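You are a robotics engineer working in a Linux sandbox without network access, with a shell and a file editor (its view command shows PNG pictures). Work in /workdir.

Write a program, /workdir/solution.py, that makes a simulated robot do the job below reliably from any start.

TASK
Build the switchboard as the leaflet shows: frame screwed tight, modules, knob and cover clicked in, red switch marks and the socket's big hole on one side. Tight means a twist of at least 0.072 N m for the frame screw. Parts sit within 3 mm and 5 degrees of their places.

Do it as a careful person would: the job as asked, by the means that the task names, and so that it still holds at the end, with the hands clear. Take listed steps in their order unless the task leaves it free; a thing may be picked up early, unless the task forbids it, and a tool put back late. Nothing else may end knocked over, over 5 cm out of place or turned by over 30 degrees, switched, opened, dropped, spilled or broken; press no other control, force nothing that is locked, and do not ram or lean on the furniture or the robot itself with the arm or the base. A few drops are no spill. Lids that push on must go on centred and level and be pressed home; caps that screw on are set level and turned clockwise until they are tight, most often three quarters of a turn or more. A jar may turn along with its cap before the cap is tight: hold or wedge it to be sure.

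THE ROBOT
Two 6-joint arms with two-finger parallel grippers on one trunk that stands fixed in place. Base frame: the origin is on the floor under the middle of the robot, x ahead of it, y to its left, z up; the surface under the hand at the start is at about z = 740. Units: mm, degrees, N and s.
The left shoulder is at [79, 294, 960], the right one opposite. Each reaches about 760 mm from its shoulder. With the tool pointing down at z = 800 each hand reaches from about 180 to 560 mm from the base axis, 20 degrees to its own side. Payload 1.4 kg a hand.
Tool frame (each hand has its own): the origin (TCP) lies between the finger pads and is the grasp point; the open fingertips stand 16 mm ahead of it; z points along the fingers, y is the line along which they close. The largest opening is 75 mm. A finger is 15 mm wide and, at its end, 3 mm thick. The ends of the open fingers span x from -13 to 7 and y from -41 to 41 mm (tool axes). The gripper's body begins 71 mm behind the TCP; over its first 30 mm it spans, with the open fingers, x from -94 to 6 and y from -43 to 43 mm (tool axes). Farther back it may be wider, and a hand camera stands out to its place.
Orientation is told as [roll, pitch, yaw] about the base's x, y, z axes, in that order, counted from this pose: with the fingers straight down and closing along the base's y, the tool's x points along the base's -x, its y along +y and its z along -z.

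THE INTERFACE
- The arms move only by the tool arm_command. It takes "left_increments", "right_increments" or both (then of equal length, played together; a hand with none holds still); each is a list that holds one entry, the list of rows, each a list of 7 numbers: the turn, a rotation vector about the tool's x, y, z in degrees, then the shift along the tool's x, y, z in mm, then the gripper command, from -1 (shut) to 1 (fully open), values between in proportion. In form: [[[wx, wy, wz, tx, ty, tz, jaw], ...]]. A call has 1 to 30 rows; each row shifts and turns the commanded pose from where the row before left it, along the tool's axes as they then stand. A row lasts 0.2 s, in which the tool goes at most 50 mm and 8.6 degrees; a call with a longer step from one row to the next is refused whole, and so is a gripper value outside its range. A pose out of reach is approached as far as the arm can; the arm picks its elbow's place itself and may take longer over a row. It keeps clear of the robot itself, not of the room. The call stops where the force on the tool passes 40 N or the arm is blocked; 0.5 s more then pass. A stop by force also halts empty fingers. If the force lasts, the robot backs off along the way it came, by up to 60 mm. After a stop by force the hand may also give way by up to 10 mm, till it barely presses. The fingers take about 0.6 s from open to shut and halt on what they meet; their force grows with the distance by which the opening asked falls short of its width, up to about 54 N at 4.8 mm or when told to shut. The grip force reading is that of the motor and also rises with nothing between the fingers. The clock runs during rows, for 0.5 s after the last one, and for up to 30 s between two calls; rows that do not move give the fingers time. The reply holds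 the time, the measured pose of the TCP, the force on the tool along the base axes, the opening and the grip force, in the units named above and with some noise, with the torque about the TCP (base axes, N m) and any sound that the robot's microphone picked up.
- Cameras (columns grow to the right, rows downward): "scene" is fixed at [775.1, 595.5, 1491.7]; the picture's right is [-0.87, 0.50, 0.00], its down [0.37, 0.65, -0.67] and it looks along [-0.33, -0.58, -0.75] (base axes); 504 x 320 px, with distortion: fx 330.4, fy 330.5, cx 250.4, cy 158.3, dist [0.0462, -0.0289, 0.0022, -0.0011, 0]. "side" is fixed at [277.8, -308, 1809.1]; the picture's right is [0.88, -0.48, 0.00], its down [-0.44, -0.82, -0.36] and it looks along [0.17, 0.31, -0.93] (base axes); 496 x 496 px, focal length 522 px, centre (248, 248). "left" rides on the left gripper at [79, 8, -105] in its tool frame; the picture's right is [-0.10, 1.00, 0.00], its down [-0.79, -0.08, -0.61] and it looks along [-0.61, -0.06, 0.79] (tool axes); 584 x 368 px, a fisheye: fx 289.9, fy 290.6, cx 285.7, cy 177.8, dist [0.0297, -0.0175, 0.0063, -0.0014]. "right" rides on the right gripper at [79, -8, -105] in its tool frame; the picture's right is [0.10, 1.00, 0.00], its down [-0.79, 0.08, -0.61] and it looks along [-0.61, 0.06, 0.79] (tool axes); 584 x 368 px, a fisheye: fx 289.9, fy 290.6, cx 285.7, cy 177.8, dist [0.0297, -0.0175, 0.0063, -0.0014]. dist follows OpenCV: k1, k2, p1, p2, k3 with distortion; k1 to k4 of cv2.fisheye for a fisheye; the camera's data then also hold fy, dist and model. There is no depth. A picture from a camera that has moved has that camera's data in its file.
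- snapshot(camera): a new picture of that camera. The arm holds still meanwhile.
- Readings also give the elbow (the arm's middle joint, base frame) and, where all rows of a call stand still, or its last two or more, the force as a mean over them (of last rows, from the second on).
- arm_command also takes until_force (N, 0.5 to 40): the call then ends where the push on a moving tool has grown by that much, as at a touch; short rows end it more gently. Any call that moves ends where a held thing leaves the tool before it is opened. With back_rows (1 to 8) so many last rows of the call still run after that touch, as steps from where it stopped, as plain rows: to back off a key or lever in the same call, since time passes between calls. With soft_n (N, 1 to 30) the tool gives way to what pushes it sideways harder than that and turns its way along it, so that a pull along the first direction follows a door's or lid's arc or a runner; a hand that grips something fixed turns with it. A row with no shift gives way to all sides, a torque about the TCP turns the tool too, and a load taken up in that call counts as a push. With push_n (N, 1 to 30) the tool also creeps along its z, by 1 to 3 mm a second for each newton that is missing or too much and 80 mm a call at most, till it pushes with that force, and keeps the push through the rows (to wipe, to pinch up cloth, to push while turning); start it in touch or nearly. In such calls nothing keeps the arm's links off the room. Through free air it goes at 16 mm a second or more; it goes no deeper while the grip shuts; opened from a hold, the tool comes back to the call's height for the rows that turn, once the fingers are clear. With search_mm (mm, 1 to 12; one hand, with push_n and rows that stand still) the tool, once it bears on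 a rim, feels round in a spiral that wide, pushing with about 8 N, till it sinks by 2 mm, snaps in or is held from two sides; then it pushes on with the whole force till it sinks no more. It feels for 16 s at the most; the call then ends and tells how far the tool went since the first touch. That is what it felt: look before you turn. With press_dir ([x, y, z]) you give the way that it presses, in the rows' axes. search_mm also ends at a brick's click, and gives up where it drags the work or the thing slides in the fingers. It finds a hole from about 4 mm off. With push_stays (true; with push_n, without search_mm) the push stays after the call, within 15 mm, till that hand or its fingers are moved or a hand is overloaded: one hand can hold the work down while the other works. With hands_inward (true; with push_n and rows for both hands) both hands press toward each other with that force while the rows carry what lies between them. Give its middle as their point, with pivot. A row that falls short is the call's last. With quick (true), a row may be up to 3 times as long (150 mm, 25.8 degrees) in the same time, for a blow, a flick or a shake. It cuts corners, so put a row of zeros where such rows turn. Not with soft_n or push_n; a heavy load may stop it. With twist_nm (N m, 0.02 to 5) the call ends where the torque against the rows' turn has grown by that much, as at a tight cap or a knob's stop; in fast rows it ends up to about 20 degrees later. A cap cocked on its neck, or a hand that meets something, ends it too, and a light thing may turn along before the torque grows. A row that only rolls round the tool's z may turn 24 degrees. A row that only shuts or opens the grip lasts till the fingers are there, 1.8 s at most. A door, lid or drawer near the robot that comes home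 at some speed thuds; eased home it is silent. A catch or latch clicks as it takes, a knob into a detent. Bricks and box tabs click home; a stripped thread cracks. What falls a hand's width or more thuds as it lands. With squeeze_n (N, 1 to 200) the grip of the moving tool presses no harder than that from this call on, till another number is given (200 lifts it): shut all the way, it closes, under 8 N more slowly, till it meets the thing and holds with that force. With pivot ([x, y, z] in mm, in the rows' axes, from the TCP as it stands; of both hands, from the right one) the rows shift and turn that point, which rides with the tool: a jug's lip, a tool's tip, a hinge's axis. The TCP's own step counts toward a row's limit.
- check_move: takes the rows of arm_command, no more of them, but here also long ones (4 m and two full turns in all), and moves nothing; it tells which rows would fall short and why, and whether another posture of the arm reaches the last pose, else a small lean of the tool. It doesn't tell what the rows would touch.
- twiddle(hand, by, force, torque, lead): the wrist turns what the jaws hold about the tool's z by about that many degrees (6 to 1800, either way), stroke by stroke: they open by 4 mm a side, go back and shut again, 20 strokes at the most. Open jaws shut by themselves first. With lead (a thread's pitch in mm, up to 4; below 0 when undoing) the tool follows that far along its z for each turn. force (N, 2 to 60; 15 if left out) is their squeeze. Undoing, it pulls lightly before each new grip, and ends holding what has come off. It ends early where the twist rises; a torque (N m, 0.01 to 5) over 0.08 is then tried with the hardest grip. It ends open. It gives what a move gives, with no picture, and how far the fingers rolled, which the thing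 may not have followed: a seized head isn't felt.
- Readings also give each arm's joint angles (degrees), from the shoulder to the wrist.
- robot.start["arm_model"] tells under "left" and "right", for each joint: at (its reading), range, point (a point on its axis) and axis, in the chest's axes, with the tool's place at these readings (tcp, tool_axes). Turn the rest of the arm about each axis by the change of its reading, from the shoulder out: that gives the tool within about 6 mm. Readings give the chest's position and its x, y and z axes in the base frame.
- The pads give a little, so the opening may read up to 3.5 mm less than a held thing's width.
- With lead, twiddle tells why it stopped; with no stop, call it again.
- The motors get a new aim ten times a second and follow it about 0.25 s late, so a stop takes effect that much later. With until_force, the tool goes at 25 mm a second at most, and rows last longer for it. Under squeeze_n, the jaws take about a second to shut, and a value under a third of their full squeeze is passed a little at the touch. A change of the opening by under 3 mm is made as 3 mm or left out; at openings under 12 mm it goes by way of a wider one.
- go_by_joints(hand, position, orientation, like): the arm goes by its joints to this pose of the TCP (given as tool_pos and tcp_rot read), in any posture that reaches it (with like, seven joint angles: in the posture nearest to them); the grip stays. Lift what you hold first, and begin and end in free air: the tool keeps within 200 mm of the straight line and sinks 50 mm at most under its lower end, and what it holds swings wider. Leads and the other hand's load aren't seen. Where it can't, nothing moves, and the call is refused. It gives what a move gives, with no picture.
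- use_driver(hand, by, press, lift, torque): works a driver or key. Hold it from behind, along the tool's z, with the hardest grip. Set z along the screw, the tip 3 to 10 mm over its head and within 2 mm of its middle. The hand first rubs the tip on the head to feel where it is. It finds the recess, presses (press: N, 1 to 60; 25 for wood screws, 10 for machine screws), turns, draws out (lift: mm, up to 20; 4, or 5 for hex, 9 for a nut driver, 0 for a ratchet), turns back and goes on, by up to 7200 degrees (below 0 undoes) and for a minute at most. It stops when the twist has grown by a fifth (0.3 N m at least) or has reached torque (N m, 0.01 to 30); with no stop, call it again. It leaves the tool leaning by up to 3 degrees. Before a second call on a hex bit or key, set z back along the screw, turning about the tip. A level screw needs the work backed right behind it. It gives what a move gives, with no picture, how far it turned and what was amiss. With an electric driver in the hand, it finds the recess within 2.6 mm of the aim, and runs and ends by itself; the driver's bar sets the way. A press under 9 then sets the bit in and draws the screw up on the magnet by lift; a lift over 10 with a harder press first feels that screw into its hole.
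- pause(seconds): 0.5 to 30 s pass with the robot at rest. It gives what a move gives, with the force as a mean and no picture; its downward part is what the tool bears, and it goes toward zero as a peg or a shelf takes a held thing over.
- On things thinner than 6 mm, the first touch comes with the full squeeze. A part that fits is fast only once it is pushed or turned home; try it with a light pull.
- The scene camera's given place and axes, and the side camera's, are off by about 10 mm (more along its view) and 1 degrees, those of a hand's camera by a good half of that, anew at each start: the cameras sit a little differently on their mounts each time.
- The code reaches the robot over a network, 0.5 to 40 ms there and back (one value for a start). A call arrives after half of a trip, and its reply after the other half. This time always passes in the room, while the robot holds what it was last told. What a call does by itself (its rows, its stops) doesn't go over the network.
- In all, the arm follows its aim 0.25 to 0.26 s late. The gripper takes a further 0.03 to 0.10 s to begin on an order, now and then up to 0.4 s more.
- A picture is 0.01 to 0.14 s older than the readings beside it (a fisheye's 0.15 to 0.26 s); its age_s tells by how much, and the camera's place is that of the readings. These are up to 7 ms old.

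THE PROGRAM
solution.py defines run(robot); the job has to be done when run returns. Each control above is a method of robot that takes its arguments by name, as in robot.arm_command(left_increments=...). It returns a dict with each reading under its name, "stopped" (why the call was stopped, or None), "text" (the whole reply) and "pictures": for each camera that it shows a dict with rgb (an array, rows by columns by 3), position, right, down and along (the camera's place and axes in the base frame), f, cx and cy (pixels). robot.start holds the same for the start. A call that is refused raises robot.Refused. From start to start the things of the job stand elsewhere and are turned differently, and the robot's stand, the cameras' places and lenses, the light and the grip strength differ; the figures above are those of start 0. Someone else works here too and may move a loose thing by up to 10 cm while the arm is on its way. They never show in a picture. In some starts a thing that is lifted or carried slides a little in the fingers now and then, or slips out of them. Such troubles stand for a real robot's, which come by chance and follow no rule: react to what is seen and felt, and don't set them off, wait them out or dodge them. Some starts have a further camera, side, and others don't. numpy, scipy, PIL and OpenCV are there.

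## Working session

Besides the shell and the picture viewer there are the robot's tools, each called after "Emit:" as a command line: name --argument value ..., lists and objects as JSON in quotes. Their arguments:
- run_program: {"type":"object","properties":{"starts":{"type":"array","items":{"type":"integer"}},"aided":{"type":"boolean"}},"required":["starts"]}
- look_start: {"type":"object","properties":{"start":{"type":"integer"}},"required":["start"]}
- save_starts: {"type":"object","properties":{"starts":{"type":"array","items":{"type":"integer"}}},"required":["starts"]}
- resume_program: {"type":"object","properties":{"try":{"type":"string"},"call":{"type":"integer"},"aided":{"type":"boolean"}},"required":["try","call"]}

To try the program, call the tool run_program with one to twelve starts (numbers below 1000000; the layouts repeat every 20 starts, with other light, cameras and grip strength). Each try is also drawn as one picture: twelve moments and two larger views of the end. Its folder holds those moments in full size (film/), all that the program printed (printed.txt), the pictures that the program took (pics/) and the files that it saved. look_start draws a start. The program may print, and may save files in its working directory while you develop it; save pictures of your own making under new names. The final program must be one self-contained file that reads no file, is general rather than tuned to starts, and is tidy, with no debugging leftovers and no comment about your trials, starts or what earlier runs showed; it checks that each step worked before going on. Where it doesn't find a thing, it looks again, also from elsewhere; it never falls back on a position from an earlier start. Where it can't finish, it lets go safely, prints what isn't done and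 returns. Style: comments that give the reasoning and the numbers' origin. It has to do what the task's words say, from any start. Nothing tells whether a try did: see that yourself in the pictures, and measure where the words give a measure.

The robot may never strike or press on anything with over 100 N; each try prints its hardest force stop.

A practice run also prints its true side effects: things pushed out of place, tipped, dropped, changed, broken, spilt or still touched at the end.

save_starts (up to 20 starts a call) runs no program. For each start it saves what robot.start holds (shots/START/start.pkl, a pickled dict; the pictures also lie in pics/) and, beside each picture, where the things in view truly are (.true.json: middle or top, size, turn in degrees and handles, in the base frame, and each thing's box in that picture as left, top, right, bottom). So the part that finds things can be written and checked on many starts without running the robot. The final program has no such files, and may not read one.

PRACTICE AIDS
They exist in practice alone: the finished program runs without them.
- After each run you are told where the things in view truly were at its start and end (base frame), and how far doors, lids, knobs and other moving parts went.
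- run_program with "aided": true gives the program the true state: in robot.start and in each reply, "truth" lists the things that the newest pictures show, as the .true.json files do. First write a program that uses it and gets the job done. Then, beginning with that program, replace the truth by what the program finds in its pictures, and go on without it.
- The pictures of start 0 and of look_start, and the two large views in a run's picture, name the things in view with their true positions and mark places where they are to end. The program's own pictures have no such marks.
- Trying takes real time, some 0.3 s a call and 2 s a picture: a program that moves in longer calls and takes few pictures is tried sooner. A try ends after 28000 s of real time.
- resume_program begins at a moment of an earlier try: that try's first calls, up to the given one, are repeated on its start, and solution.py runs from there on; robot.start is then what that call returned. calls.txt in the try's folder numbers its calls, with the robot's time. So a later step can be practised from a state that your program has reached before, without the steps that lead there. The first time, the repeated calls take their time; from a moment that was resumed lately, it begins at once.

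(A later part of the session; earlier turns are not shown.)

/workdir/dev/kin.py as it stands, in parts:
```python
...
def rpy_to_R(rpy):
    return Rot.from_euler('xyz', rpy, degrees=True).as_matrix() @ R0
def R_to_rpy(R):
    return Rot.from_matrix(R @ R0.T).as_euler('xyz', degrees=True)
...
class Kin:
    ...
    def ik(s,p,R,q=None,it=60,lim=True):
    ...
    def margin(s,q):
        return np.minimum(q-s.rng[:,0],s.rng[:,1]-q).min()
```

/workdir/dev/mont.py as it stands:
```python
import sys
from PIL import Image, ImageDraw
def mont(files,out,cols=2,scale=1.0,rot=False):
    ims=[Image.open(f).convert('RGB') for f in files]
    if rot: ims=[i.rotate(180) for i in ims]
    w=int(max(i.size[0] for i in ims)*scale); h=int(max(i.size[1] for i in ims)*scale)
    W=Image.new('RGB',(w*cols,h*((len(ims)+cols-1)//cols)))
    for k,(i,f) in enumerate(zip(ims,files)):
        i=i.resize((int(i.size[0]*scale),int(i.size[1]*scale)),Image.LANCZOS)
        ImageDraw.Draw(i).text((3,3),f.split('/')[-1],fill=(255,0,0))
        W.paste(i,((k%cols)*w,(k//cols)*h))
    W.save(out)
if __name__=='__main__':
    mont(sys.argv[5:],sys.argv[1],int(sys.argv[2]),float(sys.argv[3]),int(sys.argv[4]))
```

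View /workdir/m.png

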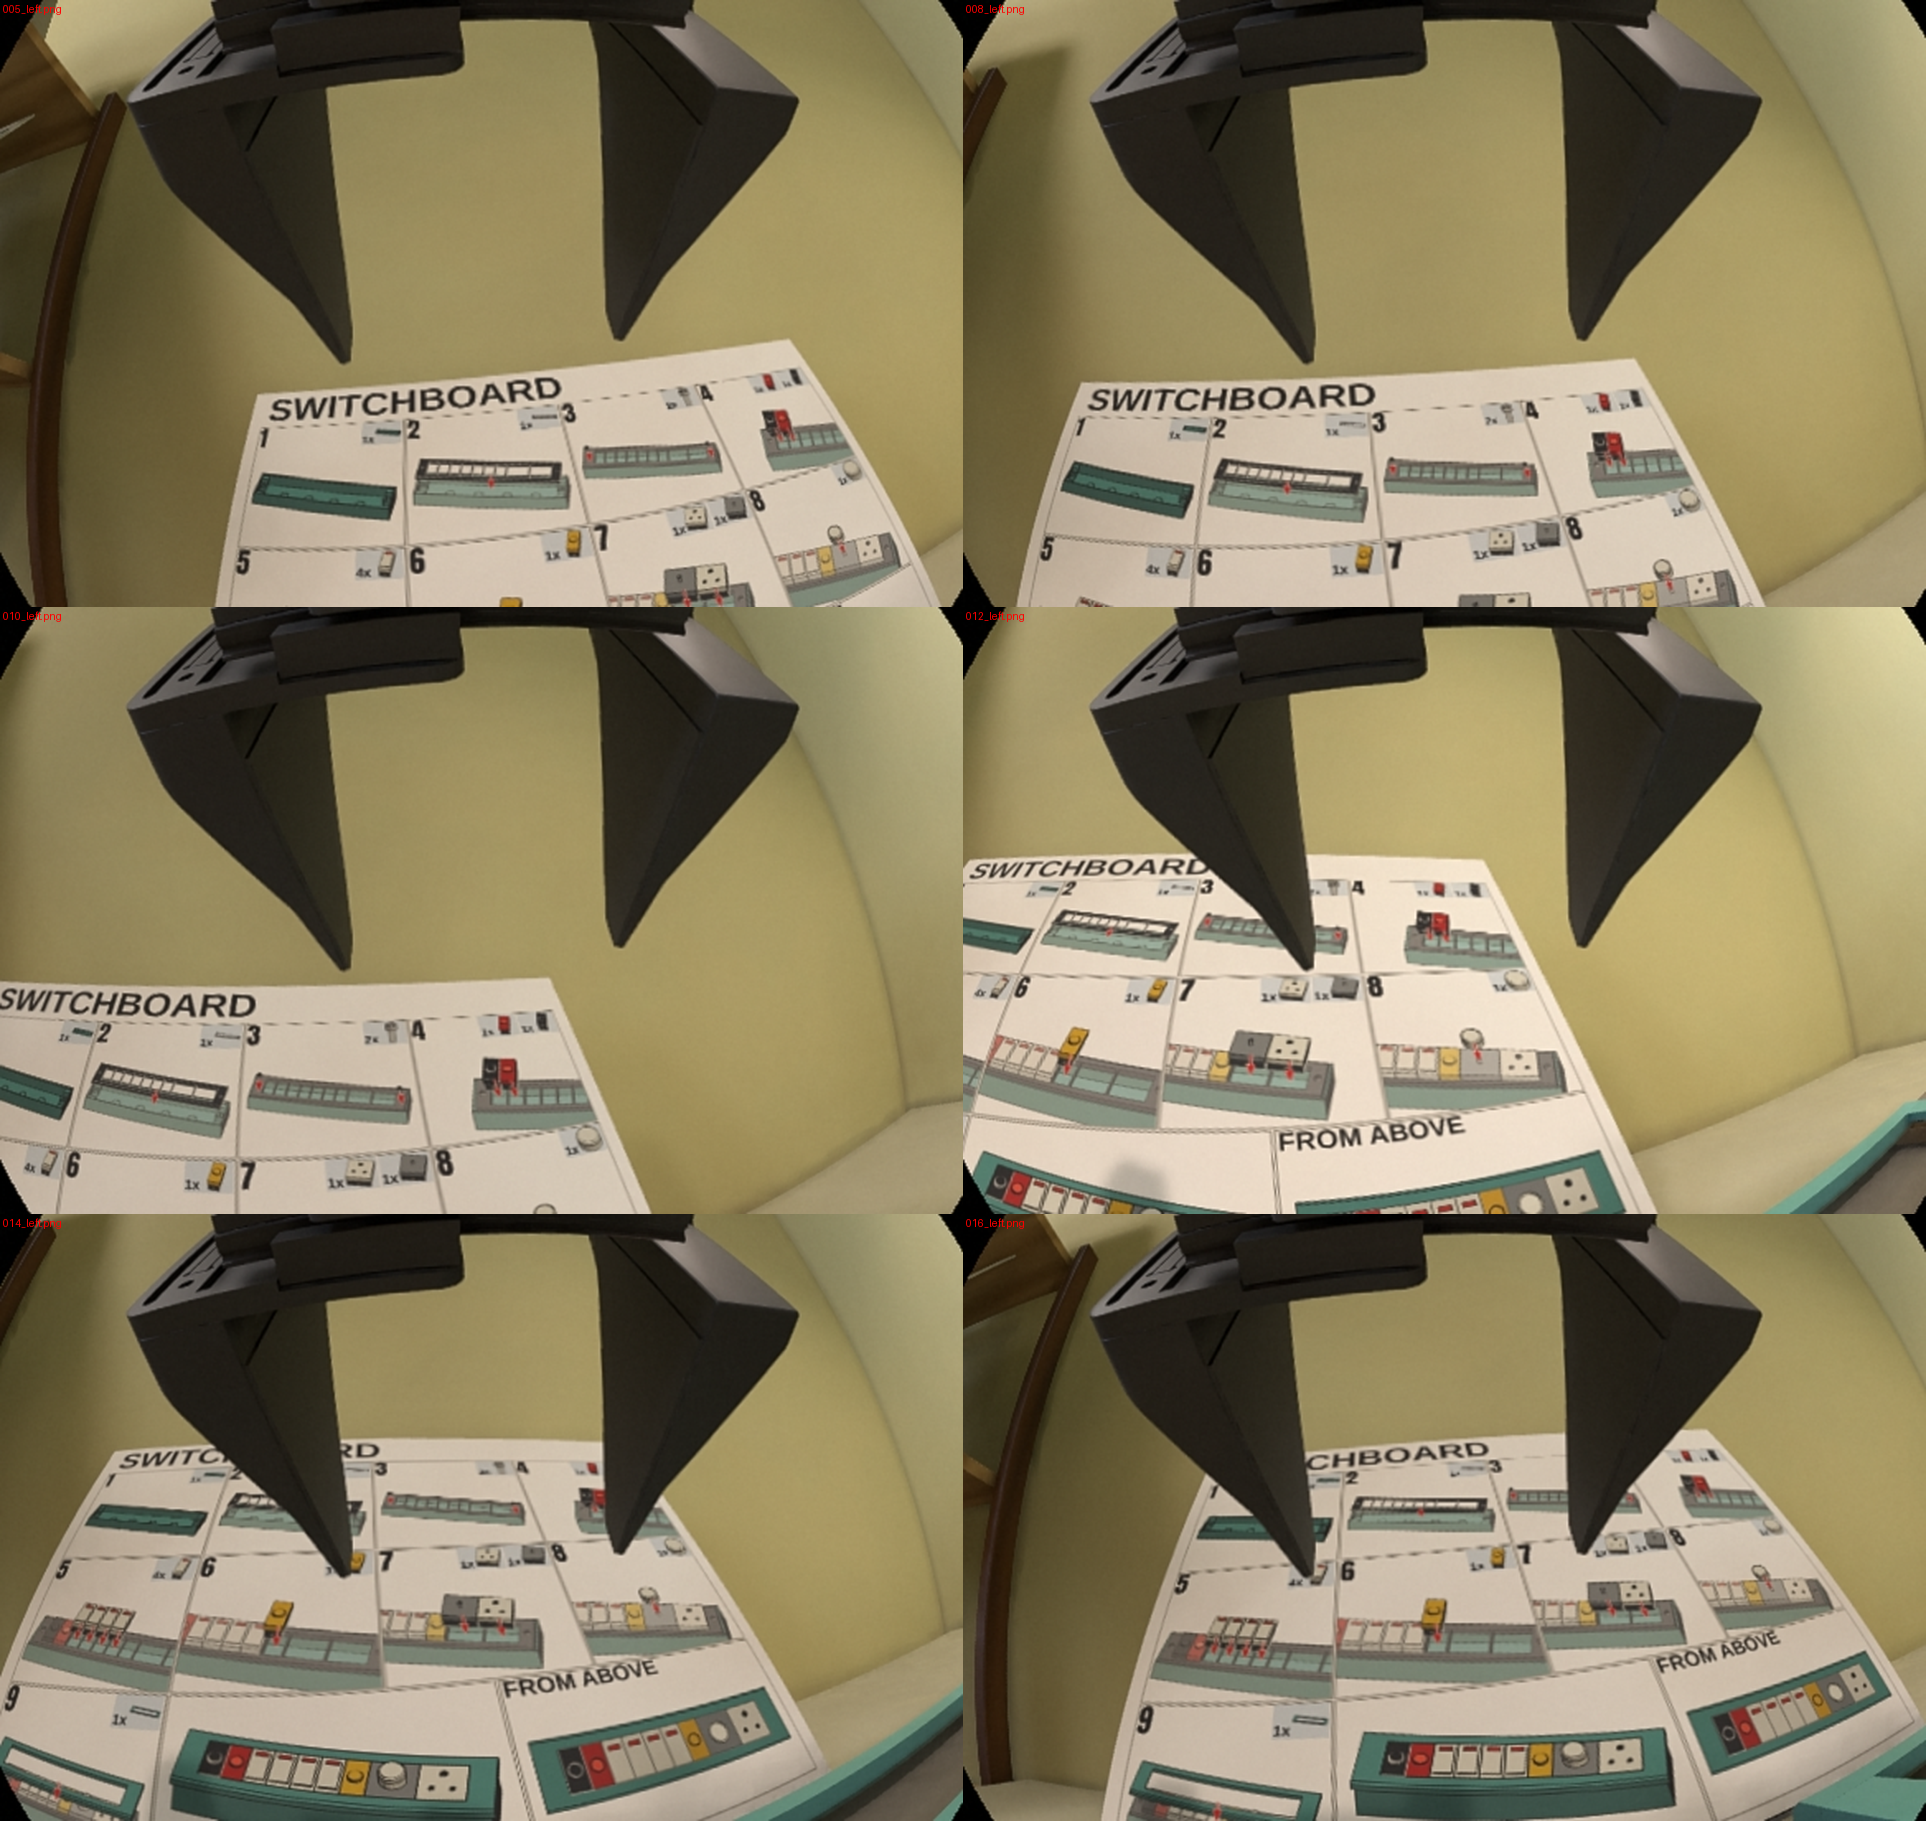

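```bash
cd /workdir
cat > dev/w2.py <<'E'
from kin import *
np.set_printoptions(precision=0,suppress=True,linewidth=200)
st=pickle.load(open('../shots/0/start.pkl','rb'))
K={n:Kin(st,n) for n in ('left','right')}
def t(name,arm,p,yaws=(0,)):
    k=K[arm]
    for yaw in yaws:
        out=[]
        for pitch in range(0,60,5):
            ok=True
            for dz in (0,50):
                q,e=k.ik(np.array(p,float)+[0,0,dz],rpy_to_R([0,-pitch,yaw]))
                ok&=e<0.5
                if dz==0: q0=q
                ok&=k.margin(q)>3
            if ok: out.append((pitch,q0))
        print(name,arm,p,'yaw',yaw,[o[0] for o in out], out[0][1] if out else '')
for n,a,p in [('frame','right',[575,-75,775]),('frame','left',[575,-75,775]),('cover end','right',[680,-227,775]),('cover end','left',[680,77,775]),('sw far','left',[640,205,785]),('sw','left',[550,145,785]),('fuse','left',[460,145,785]),('red','left',[460,265,785]),('screw','right',[625,-345,782]),('knob','right',[545,-310,770]),('hole R','right',[470,-222,805]),('hole L','left',[470,72,805]),('hole L','right',[470,72,815])]: t(n,a,p)
for y in (50,0,-50,-100):
    for a in K: t('slot',a,[470,y,815])
E
cd dev && python3 w2.py
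```

```text
frame right [575, -75, 775] yaw 0 [20, 25, 30, 35, 40, 45, 50, 55] [24. 73. 35. 53. 98. 23.]
frame left [575, -75, 775] yaw 0 [45, 50, 55] [ 41.  76.  37.  30. 118.  32.]
cover end right [680, -227, 775] yaw 0 [35, 40, 45, 50, 55] [ 7. 74. 38. 33. 94.  6.]
cover end left [680, 77, 775] yaw 0 [45, 50, 55] [ 23.  78.  34.  25. 106.  16.]
sw far left [640, 205, 785] yaw 0 [30, 35, 40, 45, 50, 55] [10. 65. 51. 34. 95.  9.]
sw left [550, 145, 785] yaw 0 [10, 15, 20, 25, 30, 35, 40, 45, 50, 55] [17. 68. 43. 60. 93. 17.]
fuse left [460, 145, 785] yaw 0 [0, 5, 10, 15, 20, 25, 30, 35, 40, 45, 50, 55] [19. 54. 70. 56. 90. 19.]
red left [460, 265, 785] yaw 0 [0, 5, 10, 15, 20, 25, 30, 35, 40, 45, 50, 55] [ 5. 49. 81. 51. 90.  5.]
screw right [625, -345, 782] yaw 0 [25, 30, 35, 40, 45, 50, 55] [-5. 65. 51. 39. 88. -4.]
knob right [545, -310, 770] yaw 0 [5, 10, 15, 20, 25, 30, 35, 40, 45, 50, 55] [-1. 66. 50. 59. 90. -1.]
hole R right [470, -222, 805] yaw 0 [0, 5, 10, 15, 20, 25, 30, 35, 40, 45, 50, 55] [10. 50. 73. 57. 90. 10.]
hole L left [470, 72, 805] yaw 0 [0, 5, 10, 15, 20, 25, 30, 35, 40, 45, 50, 55] [27. 64. 47. 69. 90. 27.]
hole L right [470, 72, 815] yaw 0 [25, 30, 35, 40, 45, 50, 55] [ 44.  64.  45.  53. 107.  42.]
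slot left [470, 50, 815] yaw 0 [5, 10, 15, 20, 25, 30, 35, 40, 45, 50, 55] [30. 60. 51. 65. 92. 30.]
slot right [470, 50, 815] yaw 0 [20, 25, 30, 35, 40, 45, 50, 55] [ 42.  64.  45.  56. 103.  40.]
slot left [470, 0, 815] yaw 0 [10, 15, 20, 25, 30, 35, 40, 45, 50, 55] [35. 64. 43. 64. 96. 35.]
slot right [470, 0, 815] yaw 0 [10, 15, 20, 25, 30, 35, 40, 45, 50, 55] [35. 64. 43. 64. 96. 35.]
slot left [470, -50, 815] yaw 0 [20, 25, 30, 35, 40, 45, 50, 55] [ 42.  64.  45.  56. 103.  40.]
slot right [470, -50, 815] yaw 0 [5, 10, 15, 20, 25, 30, 35, 40, 45, 50, 55] [30. 60. 51. 65. 92. 30.]
slot left [470, -100, 815] yaw 0 [30, 35, 40, 45, 50, 55] [ 48.  67.  40.  52. 112.  44.]
slot right [470, -100, 815] yaw 0 [0, 5, 10, 15, 20, 25, 30, 35, 40, 45, 50, 55] [24. 59. 54. 67. 90. 24.]
```

```bash
cd /workdir && cat > dev/base2.py <<'E'
import cv2, time
np.set_printoptions(precision=1,suppress=True,linewidth=200)
class Arm:
    def __init__(s, robot, name):
        s.robot, s.name = robot, name
        s.kin=Kin(robot.start,name)
        s.jaw = 1.0
        s.take(robot.start)
    def take(s, r):
        s.r = r
        s.p = np.array(r[s.name + '_tool_pos'], float)
        s.R = rpy_to_R(r[s.name + '_tcp_rot'])
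        s.q = np.array(r[s.name + '_joint angles'])[J]
        s.f = np.array(r[s.name + '_force'])
        s.w = r[s.name+'_grip_width']
        return r
    def rows(s, poses):
        out=[]
        for (p0,Ra),(p1,Rb) in zip(poses,poses[1:]):
            out.append([float(x) for x in list(np.degrees(Rot.from_matrix(Ra.T@Rb).as_rotvec()))+list(Ra.T@(p1-p0))+[s.jaw]])
        return out
    def line(s,p1,Rb,step=40,turn=8):
        p0,Ra=s.p,s.R
        rv = Rot.from_matrix(Ra.T @ Rb).as_rotvec()
        n = max(1, int(np.ceil(np.linalg.norm(p1 - p0) / step)), int(np.ceil(np.degrees(np.linalg.norm(rv)) / turn)))
        return [(p0+(p1-p0)*k/n,Ra@Rot.from_rotvec(rv*k/n).as_matrix()) for k in range(n+1)]
    def cmd(s, rows, **kw):
        return s.take(s.robot.arm_command(**{s.name + '_increments': [rows]}, **kw))
    def move(s, p, R, **kw):
        p=np.array(p,float)
        poses=s.line(p,R,step=kw.pop('step', 40))
        q=s.q
        for pp,RR in poses[1:]:
            q,e=s.kin.ik(pp,RR,q)
            if e>1: 
                print('UNREACH',s.name,p,R_to_rpy(R),pp,e); return None
        rows = s.rows(poses)
        for i in range(0, len(rows), 30):
            r = s.cmd(rows[i:i + 30], **kw)
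        return r
    def grip(s,w,**kw):
        s.jaw=float(np.clip(w/37.5-1,-1,1))
        return s.cmd([[0,0,0,0,0,0,s.jaw]]*4,**kw)
E
cat > dev/t3.py <<'E'
def run(robot):
    L, Rr = Arm(robot, 'left'), Arm(robot, 'right')
    log = []
    def snap(a,cam=None):
        r=a.take(robot.pause(seconds=0.5))
        r2 = robot.snapshot(camera=cam or a.name)
        log.append(dict(cam=cam or a.name,r=r,pic=r2['pictures'][cam or a.name],truth=r2.get('truth')))
    def go(a, p, rpy, sn=True):
        R=rpy_to_R(rpy)
        r = a.move(p, R)
        if r is None: return
        print(len(log),a.name, np.array(p), rpy, '->', a.p-p, r['stopped'], a.q, 'OUT' if 'out of reach' in r['text'] else '')
        if sn: snap(a)
    go(L,[300,330,920],[0,0,0],False)
    go(Rr,[380,-300,920],[0,0,0])
    for w in (50,25,0,75):
        Rr.grip(w); snap(Rr)
    go(Rr,[470,-222,850],[0,0,0])
    go(Rr,[470,-222,825],[0,0,0])
    go(Rr,[470,-222,825],[0,0,45])
    go(Rr,[470,-222,825],[0,0,90])
    go(Rr,[470,-222,825],[0,0,-60])
    go(Rr,[470,-130,830],[0,0,0])
    go(Rr,[470,-75,840],[0,-10,0])
    go(Rr,[470,30,840],[0,-25,0])
    go(Rr,[575,-75,820],[0,-25,0])
    go(Rr,[575,-200,810],[0,-20,0])
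    go(Rr,[620,-200,810],[0,-35,0])
    go(Rr,[680,-227,810],[0,-42,0])
    go(Rr,[660,-330,810],[0,-42,0])
    go(Rr,[625,-325,810],[0,-30,0])
    go(Rr,[545,-310,810],[0,-10,0])
    go(Rr,[520,-350,820],[0,-40,0])
    go(Rr,[460,-350,835],[0,0,0])
    go(Rr,[470,-310,835],[0,0,90])
    go(Rr,[380,-300,900],[0,0,0],False)
    go(L,[400,200,920],[0,0,0])
    for w in (50,25,0,75):
        L.grip(w); snap(L)
    go(L,[460,205,835],[0,0,0])
    go(L,[470,72,830],[0,0,0])
    go(L,[470,72,830],[0,0,-60])
    go(L,[470,72,830],[0,0,-110])
    go(L,[470,50,840],[0,-30,0])
    go(L,[470,-75,840],[0,-33,0])
    go(L,[460,145,825],[0,-30,0])
    go(L,[550,205,825],[0,-30,0])
    go(L,[640,205,825],[0,-35,0])
    go(L,[600,145,825],[0,-45,0])
    go(L,[580,60,825],[0,-35,0])
    go(L,[680,77,825],[0,-48,0])
    go(L,[400,100,900],[0,-30,0],False)
    go(L,[380,-20,900],[0,-30,-60],False)
    go(Rr,[400,-100,920],[0,-20,30])
    pickle.dump(log, open('log.pkl', 'wb'))
E
cat dev/kin.py dev/base2.py dev/t3.py > solution.py
```

```text
(no output)
```

Emit:
run_program --starts '[0,1,2]' --aided true

```text
start 0: the program ran to its end; ended at 118 s after 127 calls; force stops 0; side effects: none; picture: runs/004_start0/film.png
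truly, at the start (base frame, mm): module frame middle [575.0, -75.0, 763.0], turned -90.0 degrees; fuse module middle [460.0, 145.0, 765.0], turned -90.0 degrees; indicator module middle [460.0, 265.0, 765.0], turned -90.0 degrees; switch module middle [550.0, 145.0, 765.0], turned -90.0 degrees; switch module middle [550.0, 205.0, 765.0], turned -90.0 degrees; switch module middle [550.0, 265.0, 765.0], turned -90.0 degrees; switch module middle [640.0, 205.0, 765.0], turned -90.0 degrees; bell module middle [460.0, 205.0, 765.0], turned -90.0 degrees; dimmer module middle [460.0, -310.0, 768.0], turned -90.0 degrees; socket module middle [460.0, -395.0, 763.0], turned -90.0 degrees; dimmer knob middle [545.0, -310.0, 756.0], turned -90.0 degrees; cover plate middle [680.0, -75.0, 763.0], turned -90.0 degrees; switchboard case middle [470.0, -75.0, 768.0], turned -90.0 degrees; yellow t-shirt middle [549.0, 492.0, 772.0], its own corners (two of the hem, then the upper outer ends) [[545.0, 571.0, 741.0], [553.0, 499.0, 741.0], [451.0, 443.0, 741.0], [626.0, 547.0, 741.0]], the middle of its top edge [526.0, 408.0, 745.0], 20% lying open; switchboard board middle [570.0, -75.0, 749.0], turned -90.0 degrees
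truly, at the end (base frame, mm): module frame middle [575.0, -75.0, 763.0], turned -90.0 degrees; frame screw middle [625.0, -305.0, 759.0], turned -90.0 degrees; frame screw middle [625.0, -345.0, 759.0], turned -90.0 degrees; fuse module middle [460.0, 145.0, 765.0], turned -90.0 degrees; indicator module middle [460.0, 265.0, 765.0], turned -90.0 degrees; switch module middle [550.0, 145.0, 765.0], turned -90.0 degrees; switch module middle [550.0, 205.0, 765.0], turned -90.0 degrees; switch module middle [550.0, 265.0, 765.0], turned -90.0 degrees; switch module middle [640.0, 205.0, 765.0], turned -90.0 degrees; bell module middle [460.0, 205.0, 765.0], turned -90.0 degrees; dimmer module middle [460.0, -310.0, 768.0], turned -90.0 degrees; socket module middle [460.0, -395.0, 763.0], turned -90.0 degrees; dimmer knob middle [545.0, -310.0, 756.0], turned -90.0 degrees; cover plate middle [680.0, -75.0, 763.0], turned -90.0 degrees; switchboard case middle [470.0, -75.0, 768.0], turned -90.0 degrees; switchboard board middle [570.0, -75.0, 749.0], turned -90.0 degrees
 
14 right [ 575 -200  810] [0, -20, 0] -> [ 1.3  1.9 -6.6] None [11.6 57.6 59.2 44.2 94.1 10.8] 
15 right [ 620 -200  810] [0, -35, 0] -> [-1.2  2.2  0.2] None [11.3 53.1 70.6 22.  95.6  9.2] 
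16 right [ 680 -227  810] [0, -42, 0] -> [-2.3 -0.6  5.5] None [ 7.8 60.9 57.7 19.7 95.6  5.6] 
17 right [ 660 -330  810] [0, -42, 0] -> [ 2.7  1.3 -4.2] None [-3.1 56.5 68.6 12.8 88.1 -2.1] 
18 right [ 625 -325  810] [0, -30, 0] -> [-1.1 -1.4 -0.9] None [-3.  56.6 62.2 31.5 88.  -2.9] 
19 right [ 545 -310  810] [0, -10, 0] -> [ 1.6 -0.5 -1.4] None [-1.2 56.1 60.1 53.1 89.7 -1.4] 
20 right [ 520 -350  820] [0, -40, 0] -> [-0.4  1.2  1.5] None [ -7.   28.6 113.5  -1.4  85.9  -5.3] 
21 right [ 460 -350  835] [0, 0, 0] -> [-2.2 -0.8  3. ] None [-6.7 43.2 77.6 58.6 89.7 -6.9] 
22 right [ 470 -310  835] [0, 0, 90] -> [ 2.  -1.3 -4. ] None [  4.6  38.3  87.8  54.7  90.1 -85.1] 
23 right [ 380 -300  900] [0, 0, 0] -> [ 1.1  1.9 -0.4] None [ 0.5 21.9 96.7 60.8 90.1 -0.5] 
23 left [400 200 920] [0, 0, 0] -> [-1.   0.9  1.1] None [14.6 27.9 83.1 68.6 90.1 14.5] 
28 left [460 205 835] [0, 0, 0] -> [-1.3 -0.8  1.1] None [12.3 45.8 73.5 60.6 90.2 12.4] 
29 left [470  72 830] [0, 0, 0] -> [-1.2  2.2 -4. ] None [26.5 63.3 43.3 73.8 89.9 26.5] 
30 left [470  72 830] [0, 0, -60] -> [-0.9  2.  -3.3] None [ 31.4  64.1  41.8  75.1  89.9 -28. ] 
31 left [470  72 830] [0, 0, -110] -> [-0.3  0.7 -0.8] None [ 34.2  52.6  62.6  64.6  90.  -75.8] 
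32 left [470  50 840] [0, -30, 0] -> [ 0.2 -0.8  1.6] None [ 34.4  36.7  89.7  27.8 106.   30. ] 
33 left [470 -75 840] [0, -33, 0] -> [0.4 0.9 3.4] None [ 46.4  54.5  58.3  42.3 113.5  41.5] 
34 left [460 145 825] [0, -30, 0] -> [ 0.  -0.7 -2. ] None [ 23.7  28.  108.9  15.8 101.8  20.9] 
35 left [550 205 825] [0, -30, 0] -> [-0.5 -2.1  4.3] None [12.3 39.2 89.5 21.2 96.  10.3] 
36 left [640 205 825] [0, -35, 0] -> [-1.9 -1.7 -2.4] None [10.5 57.1 60.  28.6 95.8  8.6] 
37 left [600 145 825] [0, -45, 0] -> [ 2.5  0.5 -0.4] None [ 18.7  45.5  85.9   5.5 102.9  13.5] 
38 left [580  60 825] [0, -35, 0] -> [1.5 2.6 1.5] None [ 27.2  54.4  63.9  29.4 105.2  22.8] 
39 left [680  77 825] [0, -48, 0] -> [-1.9 -0.7 -3.6] None [ 23.2  70.1  40.9  23.9 107.2  16.1] 
40 left [400 100 900] [0, -30, 0] -> [ 8.6 -1.9  4.6] None [ 33.8  15.1 106.9  31.3 106.6  30.1] 
40 left [380 -20 900] [0, -30, -60] -> [-6.2  3.  -2.8] None [ 43.7  23.9  96.6  30.9  82.  -13.9] 
40 right [ 400 -100  920] [0, -20, 30] -> [ -1.5 -28.7  -2.9] None [28.4 18.8 96.4 48.  93.5 -0.2]

start 1: the program ran to its end; ended at 115 s after 127 calls; force stops 0; side effects: none; picture: runs/004_start1/film.png
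truly, at the start (base frame, mm): module frame middle [575.0, -75.0, 763.0], turned -90.0 degrees; frame screw middle [625.0, -305.0, 759.0], turned -90.0 degrees; fuse module middle [460.0, 145.0, 765.0], turned -90.0 degrees; indicator module middle [460.0, 265.0, 765.0], turned -90.0 degrees; switch module middle [550.0, 145.0, 765.0], turned -90.0 degrees; switch module middle [550.0, 205.0, 765.0], turned -90.0 degrees; switch module middle [550.0, 265.0, 765.0], turned -90.0 degrees; switch module middle [640.0, 205.0, 765.0], turned -90.0 degrees; bell module middle [460.0, 205.0, 765.0], turned -90.0 degrees; dimmer module middle [460.0, -310.0, 768.0], turned -90.0 degrees; socket module middle [460.0, -395.0, 763.0], turned -90.0 degrees; dimmer knob middle [545.0, -310.0, 756.0], turned -90.0 degrees; cover plate middle [680.0, -75.0, 763.0], turned -90.0 degrees; switchboard case middle [470.0, -75.0, 768.0], turned -90.0 degrees; switchboard board middle [570.0, -75.0, 749.0], turned -90.0 degrees; yellow t-shirt middle [549.0, 492.0, 772.0], its own corners (two of the hem, then the upper outer ends) [[545.0, 571.0, 741.0], [553.0, 499.0, 741.0], [451.0, 443.0, 741.0], [626.0, 547.0, 741.0]], the middle of its top edge [526.0, 408.0, 745.0], 20% lying open
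truly, at the end (base frame, mm): module frame middle [575.0, -75.0, 763.0], turned -90.0 degrees; frame screw middle [625.0, -305.0, 759.0], turned -90.0 degrees; frame screw middle [625.0, -345.0, 759.0], turned -90.0 degrees; fuse module middle [460.0, 145.0, 765.0], turned -90.0 degrees; indicator module middle [460.0, 265.0, 765.0], turned -90.0 degrees; switch module middle [550.0, 145.0, 765.0], turned -90.0 degrees; switch module middle [550.0, 205.0, 765.0], turned -90.0 degrees; switch module middle [550.0, 265.0, 765.0], turned -90.0 degrees; switch module middle [640.0, 205.0, 765.0], turned -90.0 degrees; bell module middle [460.0, 205.0, 765.0], turned -90.0 degrees; dimmer module middle [460.0, -310.0, 768.0], turned -90.0 degrees; socket module middle [460.0, -395.0, 763.0], turned -90.0 degrees; dimmer knob middle [602.0, -255.0, 756.0], turned -92.0 degrees; cover plate middle [680.0, -75.0, 763.0], turned -90.0 degrees; switchboard case middle [470.0, -75.0, 768.0], turned -90.0 degrees; switchboard board middle [570.0, -75.0, 749.0], turned -90.0 degrees
 
14 right [ 575 -200  810] [0, -20, 0] -> [-1.7  0.9 -6.5] None [11.4 56.7 60.8 43.5 93.8 10.6] 
15 right [ 620 -200  810] [0, -35, 0] -> [-1.9  2.3 -0.6] None [11.4 53.  70.8 21.9 95.8  9.3] 
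16 right [ 680 -227  810] [0, -42, 0] -> [ 0.6 -0.1  7.1] None [ 7.8 61.2 57.  19.5 95.5  5.9] 
17 right [ 660 -330  810] [0, -42, 0] -> [ 0.7  1.3 -6.8] None [-3.1 56.8 68.4 13.5 88.1 -2.4] 
18 right [ 625 -325  810] [0, -30, 0] -> [-0.1 -1.7 -0.7] None [-3.1 56.3 63.  30.5 88.1 -2.8] 
19 right [ 545 -310  810] [0, -10, 0] -> [0.9 0.3 3.8] None [-1.1 56.  59.1 54.5 89.8 -1.4] 
20 right [ 520 -350  820] [0, -40, 0] -> [ 0.1  1.5 -2. ] None [ -6.9  29.3 113.2  -1.4  86.2  -5.1] 
21 right [ 460 -350  835] [0, 0, 0] -> [-0.5 -0.2  3.5] None [-6.7 42.6 78.3 57.6 89.4 -6.6] 
22 right [ 470 -310  835] [0, 0, 90] -> [-0.8 -2.2 -3.2] None [  4.5  37.8  88.4  54.7  90.2 -85. ] 
23 right [ 380 -300  900] [0, 0, 0] -> [ 1.5  1.  -0.1] None [ 0.3 22.4 96.  61.4 90.  -0.7] 
23 left [400 200 920] [0, 0, 0] -> [-0.9  1.8 -4.4] None [14.2 28.5 83.5 68.  89.6 14.2] 
28 left [460 205 835] [0, 0, 0] -> [-1.8 -0.8  2.2] None [12.1 45.9 73.1 61.1 89.8 12.3] 
29 left [470  72 830] [0, 0, 0] -> [0.9 0.2 0.5] None [26.6 63.  42.7 73.9 89.8 26.4] 
30 left [470  72 830] [0, 0, -60] -> [ 0.1  1.  -3.9] None [ 31.5  63.6  42.7  74.1  90.1 -27.9] 
31 left [470  72 830] [0, 0, -110] -> [ 0.4 -0.2 -3.1] None [ 34.3  53.8  61.2  65.5  90.1 -75.4] 
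32 left [470  50 840] [0, -30, 0] -> [-0.4 -0.6 -0.7] None [ 34.5  36.8  90.2  27.3 106.2  29.8] 
33 left [470 -75 840] [0, -33, 0] -> [-0.7  2.1  5. ] None [ 46.3  54.1  58.6  42.6 113.   41.2] 
34 left [460 145 825] [0, -30, 0] -> [ 0.1 -3.5 -3. ] None [ 24.3  28.3 108.9  15.4 102.5  21.3] 
35 left [550 205 825] [0, -30, 0] -> [-0.2 -1.6  2.9] None [12.1 39.5 89.2 21.4 95.4 10.3] 
36 left [640 205 825] [0, -35, 0] -> [-0.4 -2.3 -0.2] None [10.5 57.3 59.  29.5 95.6  8.6] 
37 left [600 145 825] [0, -45, 0] -> [ 1.6  1.5 -4.8] None [ 18.6  45.8  86.4   4.8 103.   13.4] 
38 left [580  60 825] [0, -35, 0] -> [-1.2  2.4  3. ] None [ 27.4  53.6  65.1  28.8 105.5  23.1] 
39 left [680  77 825] [0, -48, 0] -> [-1.5 -1.8  0.9] None [ 23.2  70.4  39.1  25.5 106.9  16. ] 
40 left [400 100 900] [0, -30, 0] -> [ 5.4 -0.1 -4.5] None [ 33.9  15.3 108.7  29.8 106.7  30.2] 
40 left [380 -20 900] [0, -30, -60] -> [-3.2  2.6  0.6] None [ 43.4  23.8  96.   31.1  81.9 -13.8] 
40 right [ 400 -100  920] [0, -20, 30] -> [  0.3 -11.2   0.5] None [29.5 18.8 95.9 46.4 91.4  1. ]

start 2: the program ran to its end; ended at 115 s after 127 calls; force stops 0; side effects: none; picture: runs/004_start2/film.png
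truly, at the start (base frame, mm): module frame middle [575.0, -75.0, 763.0], turned -90.0 degrees; fuse module middle [460.0, 145.0, 765.0], turned -90.0 degrees; indicator module middle [460.0, 265.0, 765.0], turned -90.0 degrees; switch module middle [550.0, 145.0, 765.0], turned -90.0 degrees; switch module middle [550.0, 205.0, 765.0], turned -90.0 degrees; switch module middle [550.0, 265.0, 765.0], turned -90.0 degrees; switch module middle [640.0, 205.0, 765.0], turned -90.0 degrees; bell module middle [460.0, 205.0, 765.0], turned -90.0 degrees; dimmer module middle [460.0, -310.0, 768.0], turned -90.0 degrees; socket module middle [460.0, -395.0, 763.0], turned -90.0 degrees; dimmer knob middle [545.0, -310.0, 756.0], turned -90.0 degrees; cover plate middle [680.0, -75.0, 763.0], turned -90.0 degrees; yellow t-shirt middle [549.0, 492.0, 772.0], its own corners (two of the hem, then the upper outer ends) [[545.0, 571.0, 741.0], [553.0, 499.0, 741.0], [451.0, 443.0, 741.0], [626.0, 547.0, 741.0]], the middle of its top edge [526.0, 408.0, 745.0], 20% lying open
truly, at the end (base frame, mm): module frame middle [575.0, -75.0, 763.0], turned -90.0 degrees; frame screw middle [625.0, -305.0, 759.0], turned -90.0 degrees; frame screw middle [625.0, -345.0, 759.0], turned -90.0 degrees; fuse module middle [460.0, 145.0, 765.0], turned -90.0 degrees; indicator module middle [460.0, 265.0, 765.0], turned -90.0 degrees; switch module middle [550.0, 145.0, 765.0], turned -90.0 degrees; switch module middle [550.0, 205.0, 765.0], turned -90.0 degrees; switch module middle [550.0, 265.0, 765.0], turned -90.0 degrees; switch module middle [640.0, 205.0, 765.0], turned -90.0 degrees; bell module middle [460.0, 205.0, 765.0], turned -90.0 degrees; dimmer module middle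 [460.0, -310.0, 768.0], turned -90.0 degrees; socket module middle [460.0, -395.0, 763.0], turned -90.0 degrees; dimmer knob middle [545.0, -310.0, 756.0], turned -90.0 degrees; cover plate middle [680.0, -75.0, 763.0], turned -90.0 degrees; switchboard case middle [470.0, -75.0, 768.0], turned -90.0 degrees; switchboard board middle [570.0, -75.0, 749.0], turned -90.0 degrees
.6  23. ] 
14 right [ 575 -200  810] [0, -20, 0] -> [ 2.6  2.4 -3.2] None [11.5 57.3 58.9 44.3 93.7 10.6] 
15 right [ 620 -200  810] [0, -35, 0] -> [-1.1  0.8 -1.7] None [11.2 53.6 69.8 22.7 95.9  9.3] 
16 right [ 680 -227  810] [0, -42, 0] -> [-1.8 -1.2  6.9] None [ 7.7 60.7 58.  19.3 95.6  5.7] 
17 right [ 660 -330  810] [0, -42, 0] -> [ 1.3  2.  -6.1] None [-3.  56.5 69.2 12.4 88.2 -2.5] 
18 right [ 625 -325  810] [0, -30, 0] -> [-1.  -1.3 -1.1] None [-3.  55.9 63.8 29.9 88.2 -2.6] 
19 right [ 545 -310  810] [0, -10, 0] -> [ 0.7 -0.4  2.3] None [-1.2 56.2 59.1 54.6 89.7 -1.6] 
20 right [ 520 -350  820] [0, -40, 0] -> [ 1.1  2.  -0.1] None [ -6.9  29.  113.2  -1.5  86.1  -5.1] 
21 right [ 460 -350  835] [0, 0, 0] -> [-0.5 -0.2  3.2] None [-6.6 43.5 77.  58.8 89.5 -6.7] 
22 right [ 470 -310  835] [0, 0, 90] -> [-0.7 -2.  -3.7] None [  4.5  37.4  89.3  53.7  90.1 -85.1] 
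23 right [ 380 -300  900] [0, 0, 0] -> [2.9 1.8 1.1] None [ 0.4 22.3 95.8 61.4 90.1 -0.6] 
23 left [400 200 920] [0, 0, 0] -> [ 1.5  1.8 -1.3] None [14.2 29.  82.  69.1 89.8 14.2] 
28 left [460 205 835] [0, 0, 0] -> [-4.  -2.6  1.5] None [12.4 45.5 74.1 60.5 89.9 12.6] 
29 left [470  72 830] [0, 0, 0] -> [ 5.5  2.5 -0.4] None [26.  64.7 39.7 75.3 89.7 26. ] 
30 left [470  72 830] [0, 0, -60] -> [-2.5  0.6 -3.1] None [ 31.8  63.6  42.6  74.6  90.4 -27.5] 
31 left [470  72 830] [0, 0, -110] -> [2.1 1.4 0.8] None [ 34.   52.9  61.8  65.   90.  -75.9] 
32 left [470  50 840] [0, -30, 0] -> [-1.6 -1.1  0.2] None [ 34.5  36.7  90.   27.8 105.8  30. ] 
33 left [470 -75 840] [0, -33, 0] -> [0.7 1.3 6. ] None [ 46.3  54.4  57.9  42.9 113.2  41.4] 
34 left [460 145 825] [0, -30, 0] -> [ 0.4 -3.6 -2.9] None [ 24.2  28.4 108.7  15.5 102.3  21.3] 
35 left [550 205 825] [0, -30, 0] -> [0.4 1.4 3.1] None [11.9 39.5 88.9 21.7 96.  10.4] 
36 left [640 205 825] [0, -35, 0] -> [-1.6 -3.1 -0.4] None [10.6 56.7 60.4 28.3 95.6  8.8] 
37 left [600 145 825] [0, -45, 0] -> [ 0.5  3.3 -6. ] None [ 18.4  45.7  86.8   4.7 102.7  13. ] 
38 left [580  60 825] [0, -35, 0] -> [0.3 0.9 6.7] None [ 27.4  53.8  63.8  29.9 105.4  22.9] 
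39 left [680  77 825] [0, -48, 0] -> [-1.7 -2.6 -0.6] None [ 23.2  70.2  40.   24.7 106.8  16.7] 
40 left [400 100 900] [0, -30, 0] -> [ 3.4  0.3 -4.1] None [ 33.9  15.2 108.6  30.3 106.4  30. ] 
40 left [380 -20 900] [0, -30, -60] -> [-1.6  0.4  1.5] None [ 43.6  24.3  95.2  31.4  82.4 -13.5] 
40 right [ 400 -100  920] [0, -20, 30] -> [  0.9 -26.9  -6. ] None [28.3 19.3 96.6 47.  93.4  0.6]
```

```bash
cd /workdir && cat > dev/show.py <<'E'
import sys,pickle
from PIL import Image, ImageDraw
def sheet(ims,out,cols,labels=None):
    w=max(i.size[0] for i in ims);h=max(i.size[1] for i in ims)
    W=Image.new('RGB',(w*cols,h*((len(ims)+cols-1)//cols)))
    for k,i in enumerate(ims):
        if labels: ImageDraw.Draw(i).text((3,3),str(labels[k]),fill=(255,0,0))
        W.paste(i,((k%cols)*w,(k//cols)*h))
    W.save(out)
if __name__=='__main__':
    log=pickle.load(open(sys.argv[1],'rb'))
    sc=float(sys.argv[2]); cols=int(sys.argv[3]); ids=[int(x) for x in sys.argv[4:]]
    ims=[Image.fromarray(log[i]['pic']['rgb']).rotate(180) for i in ids]
    sheet([i.resize((int(i.size[0]*sc),int(i.size[1]*sc)),Image.LANCZOS) for i in ims],'/workdir/m.png',cols,ids)
E
python3 dev/show.py runs/004_start0/log.pkl 1.1 3 3 6 7 8 12 13 16 17 20 22 31 32 34 37 40
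```

```text
(no output)
```

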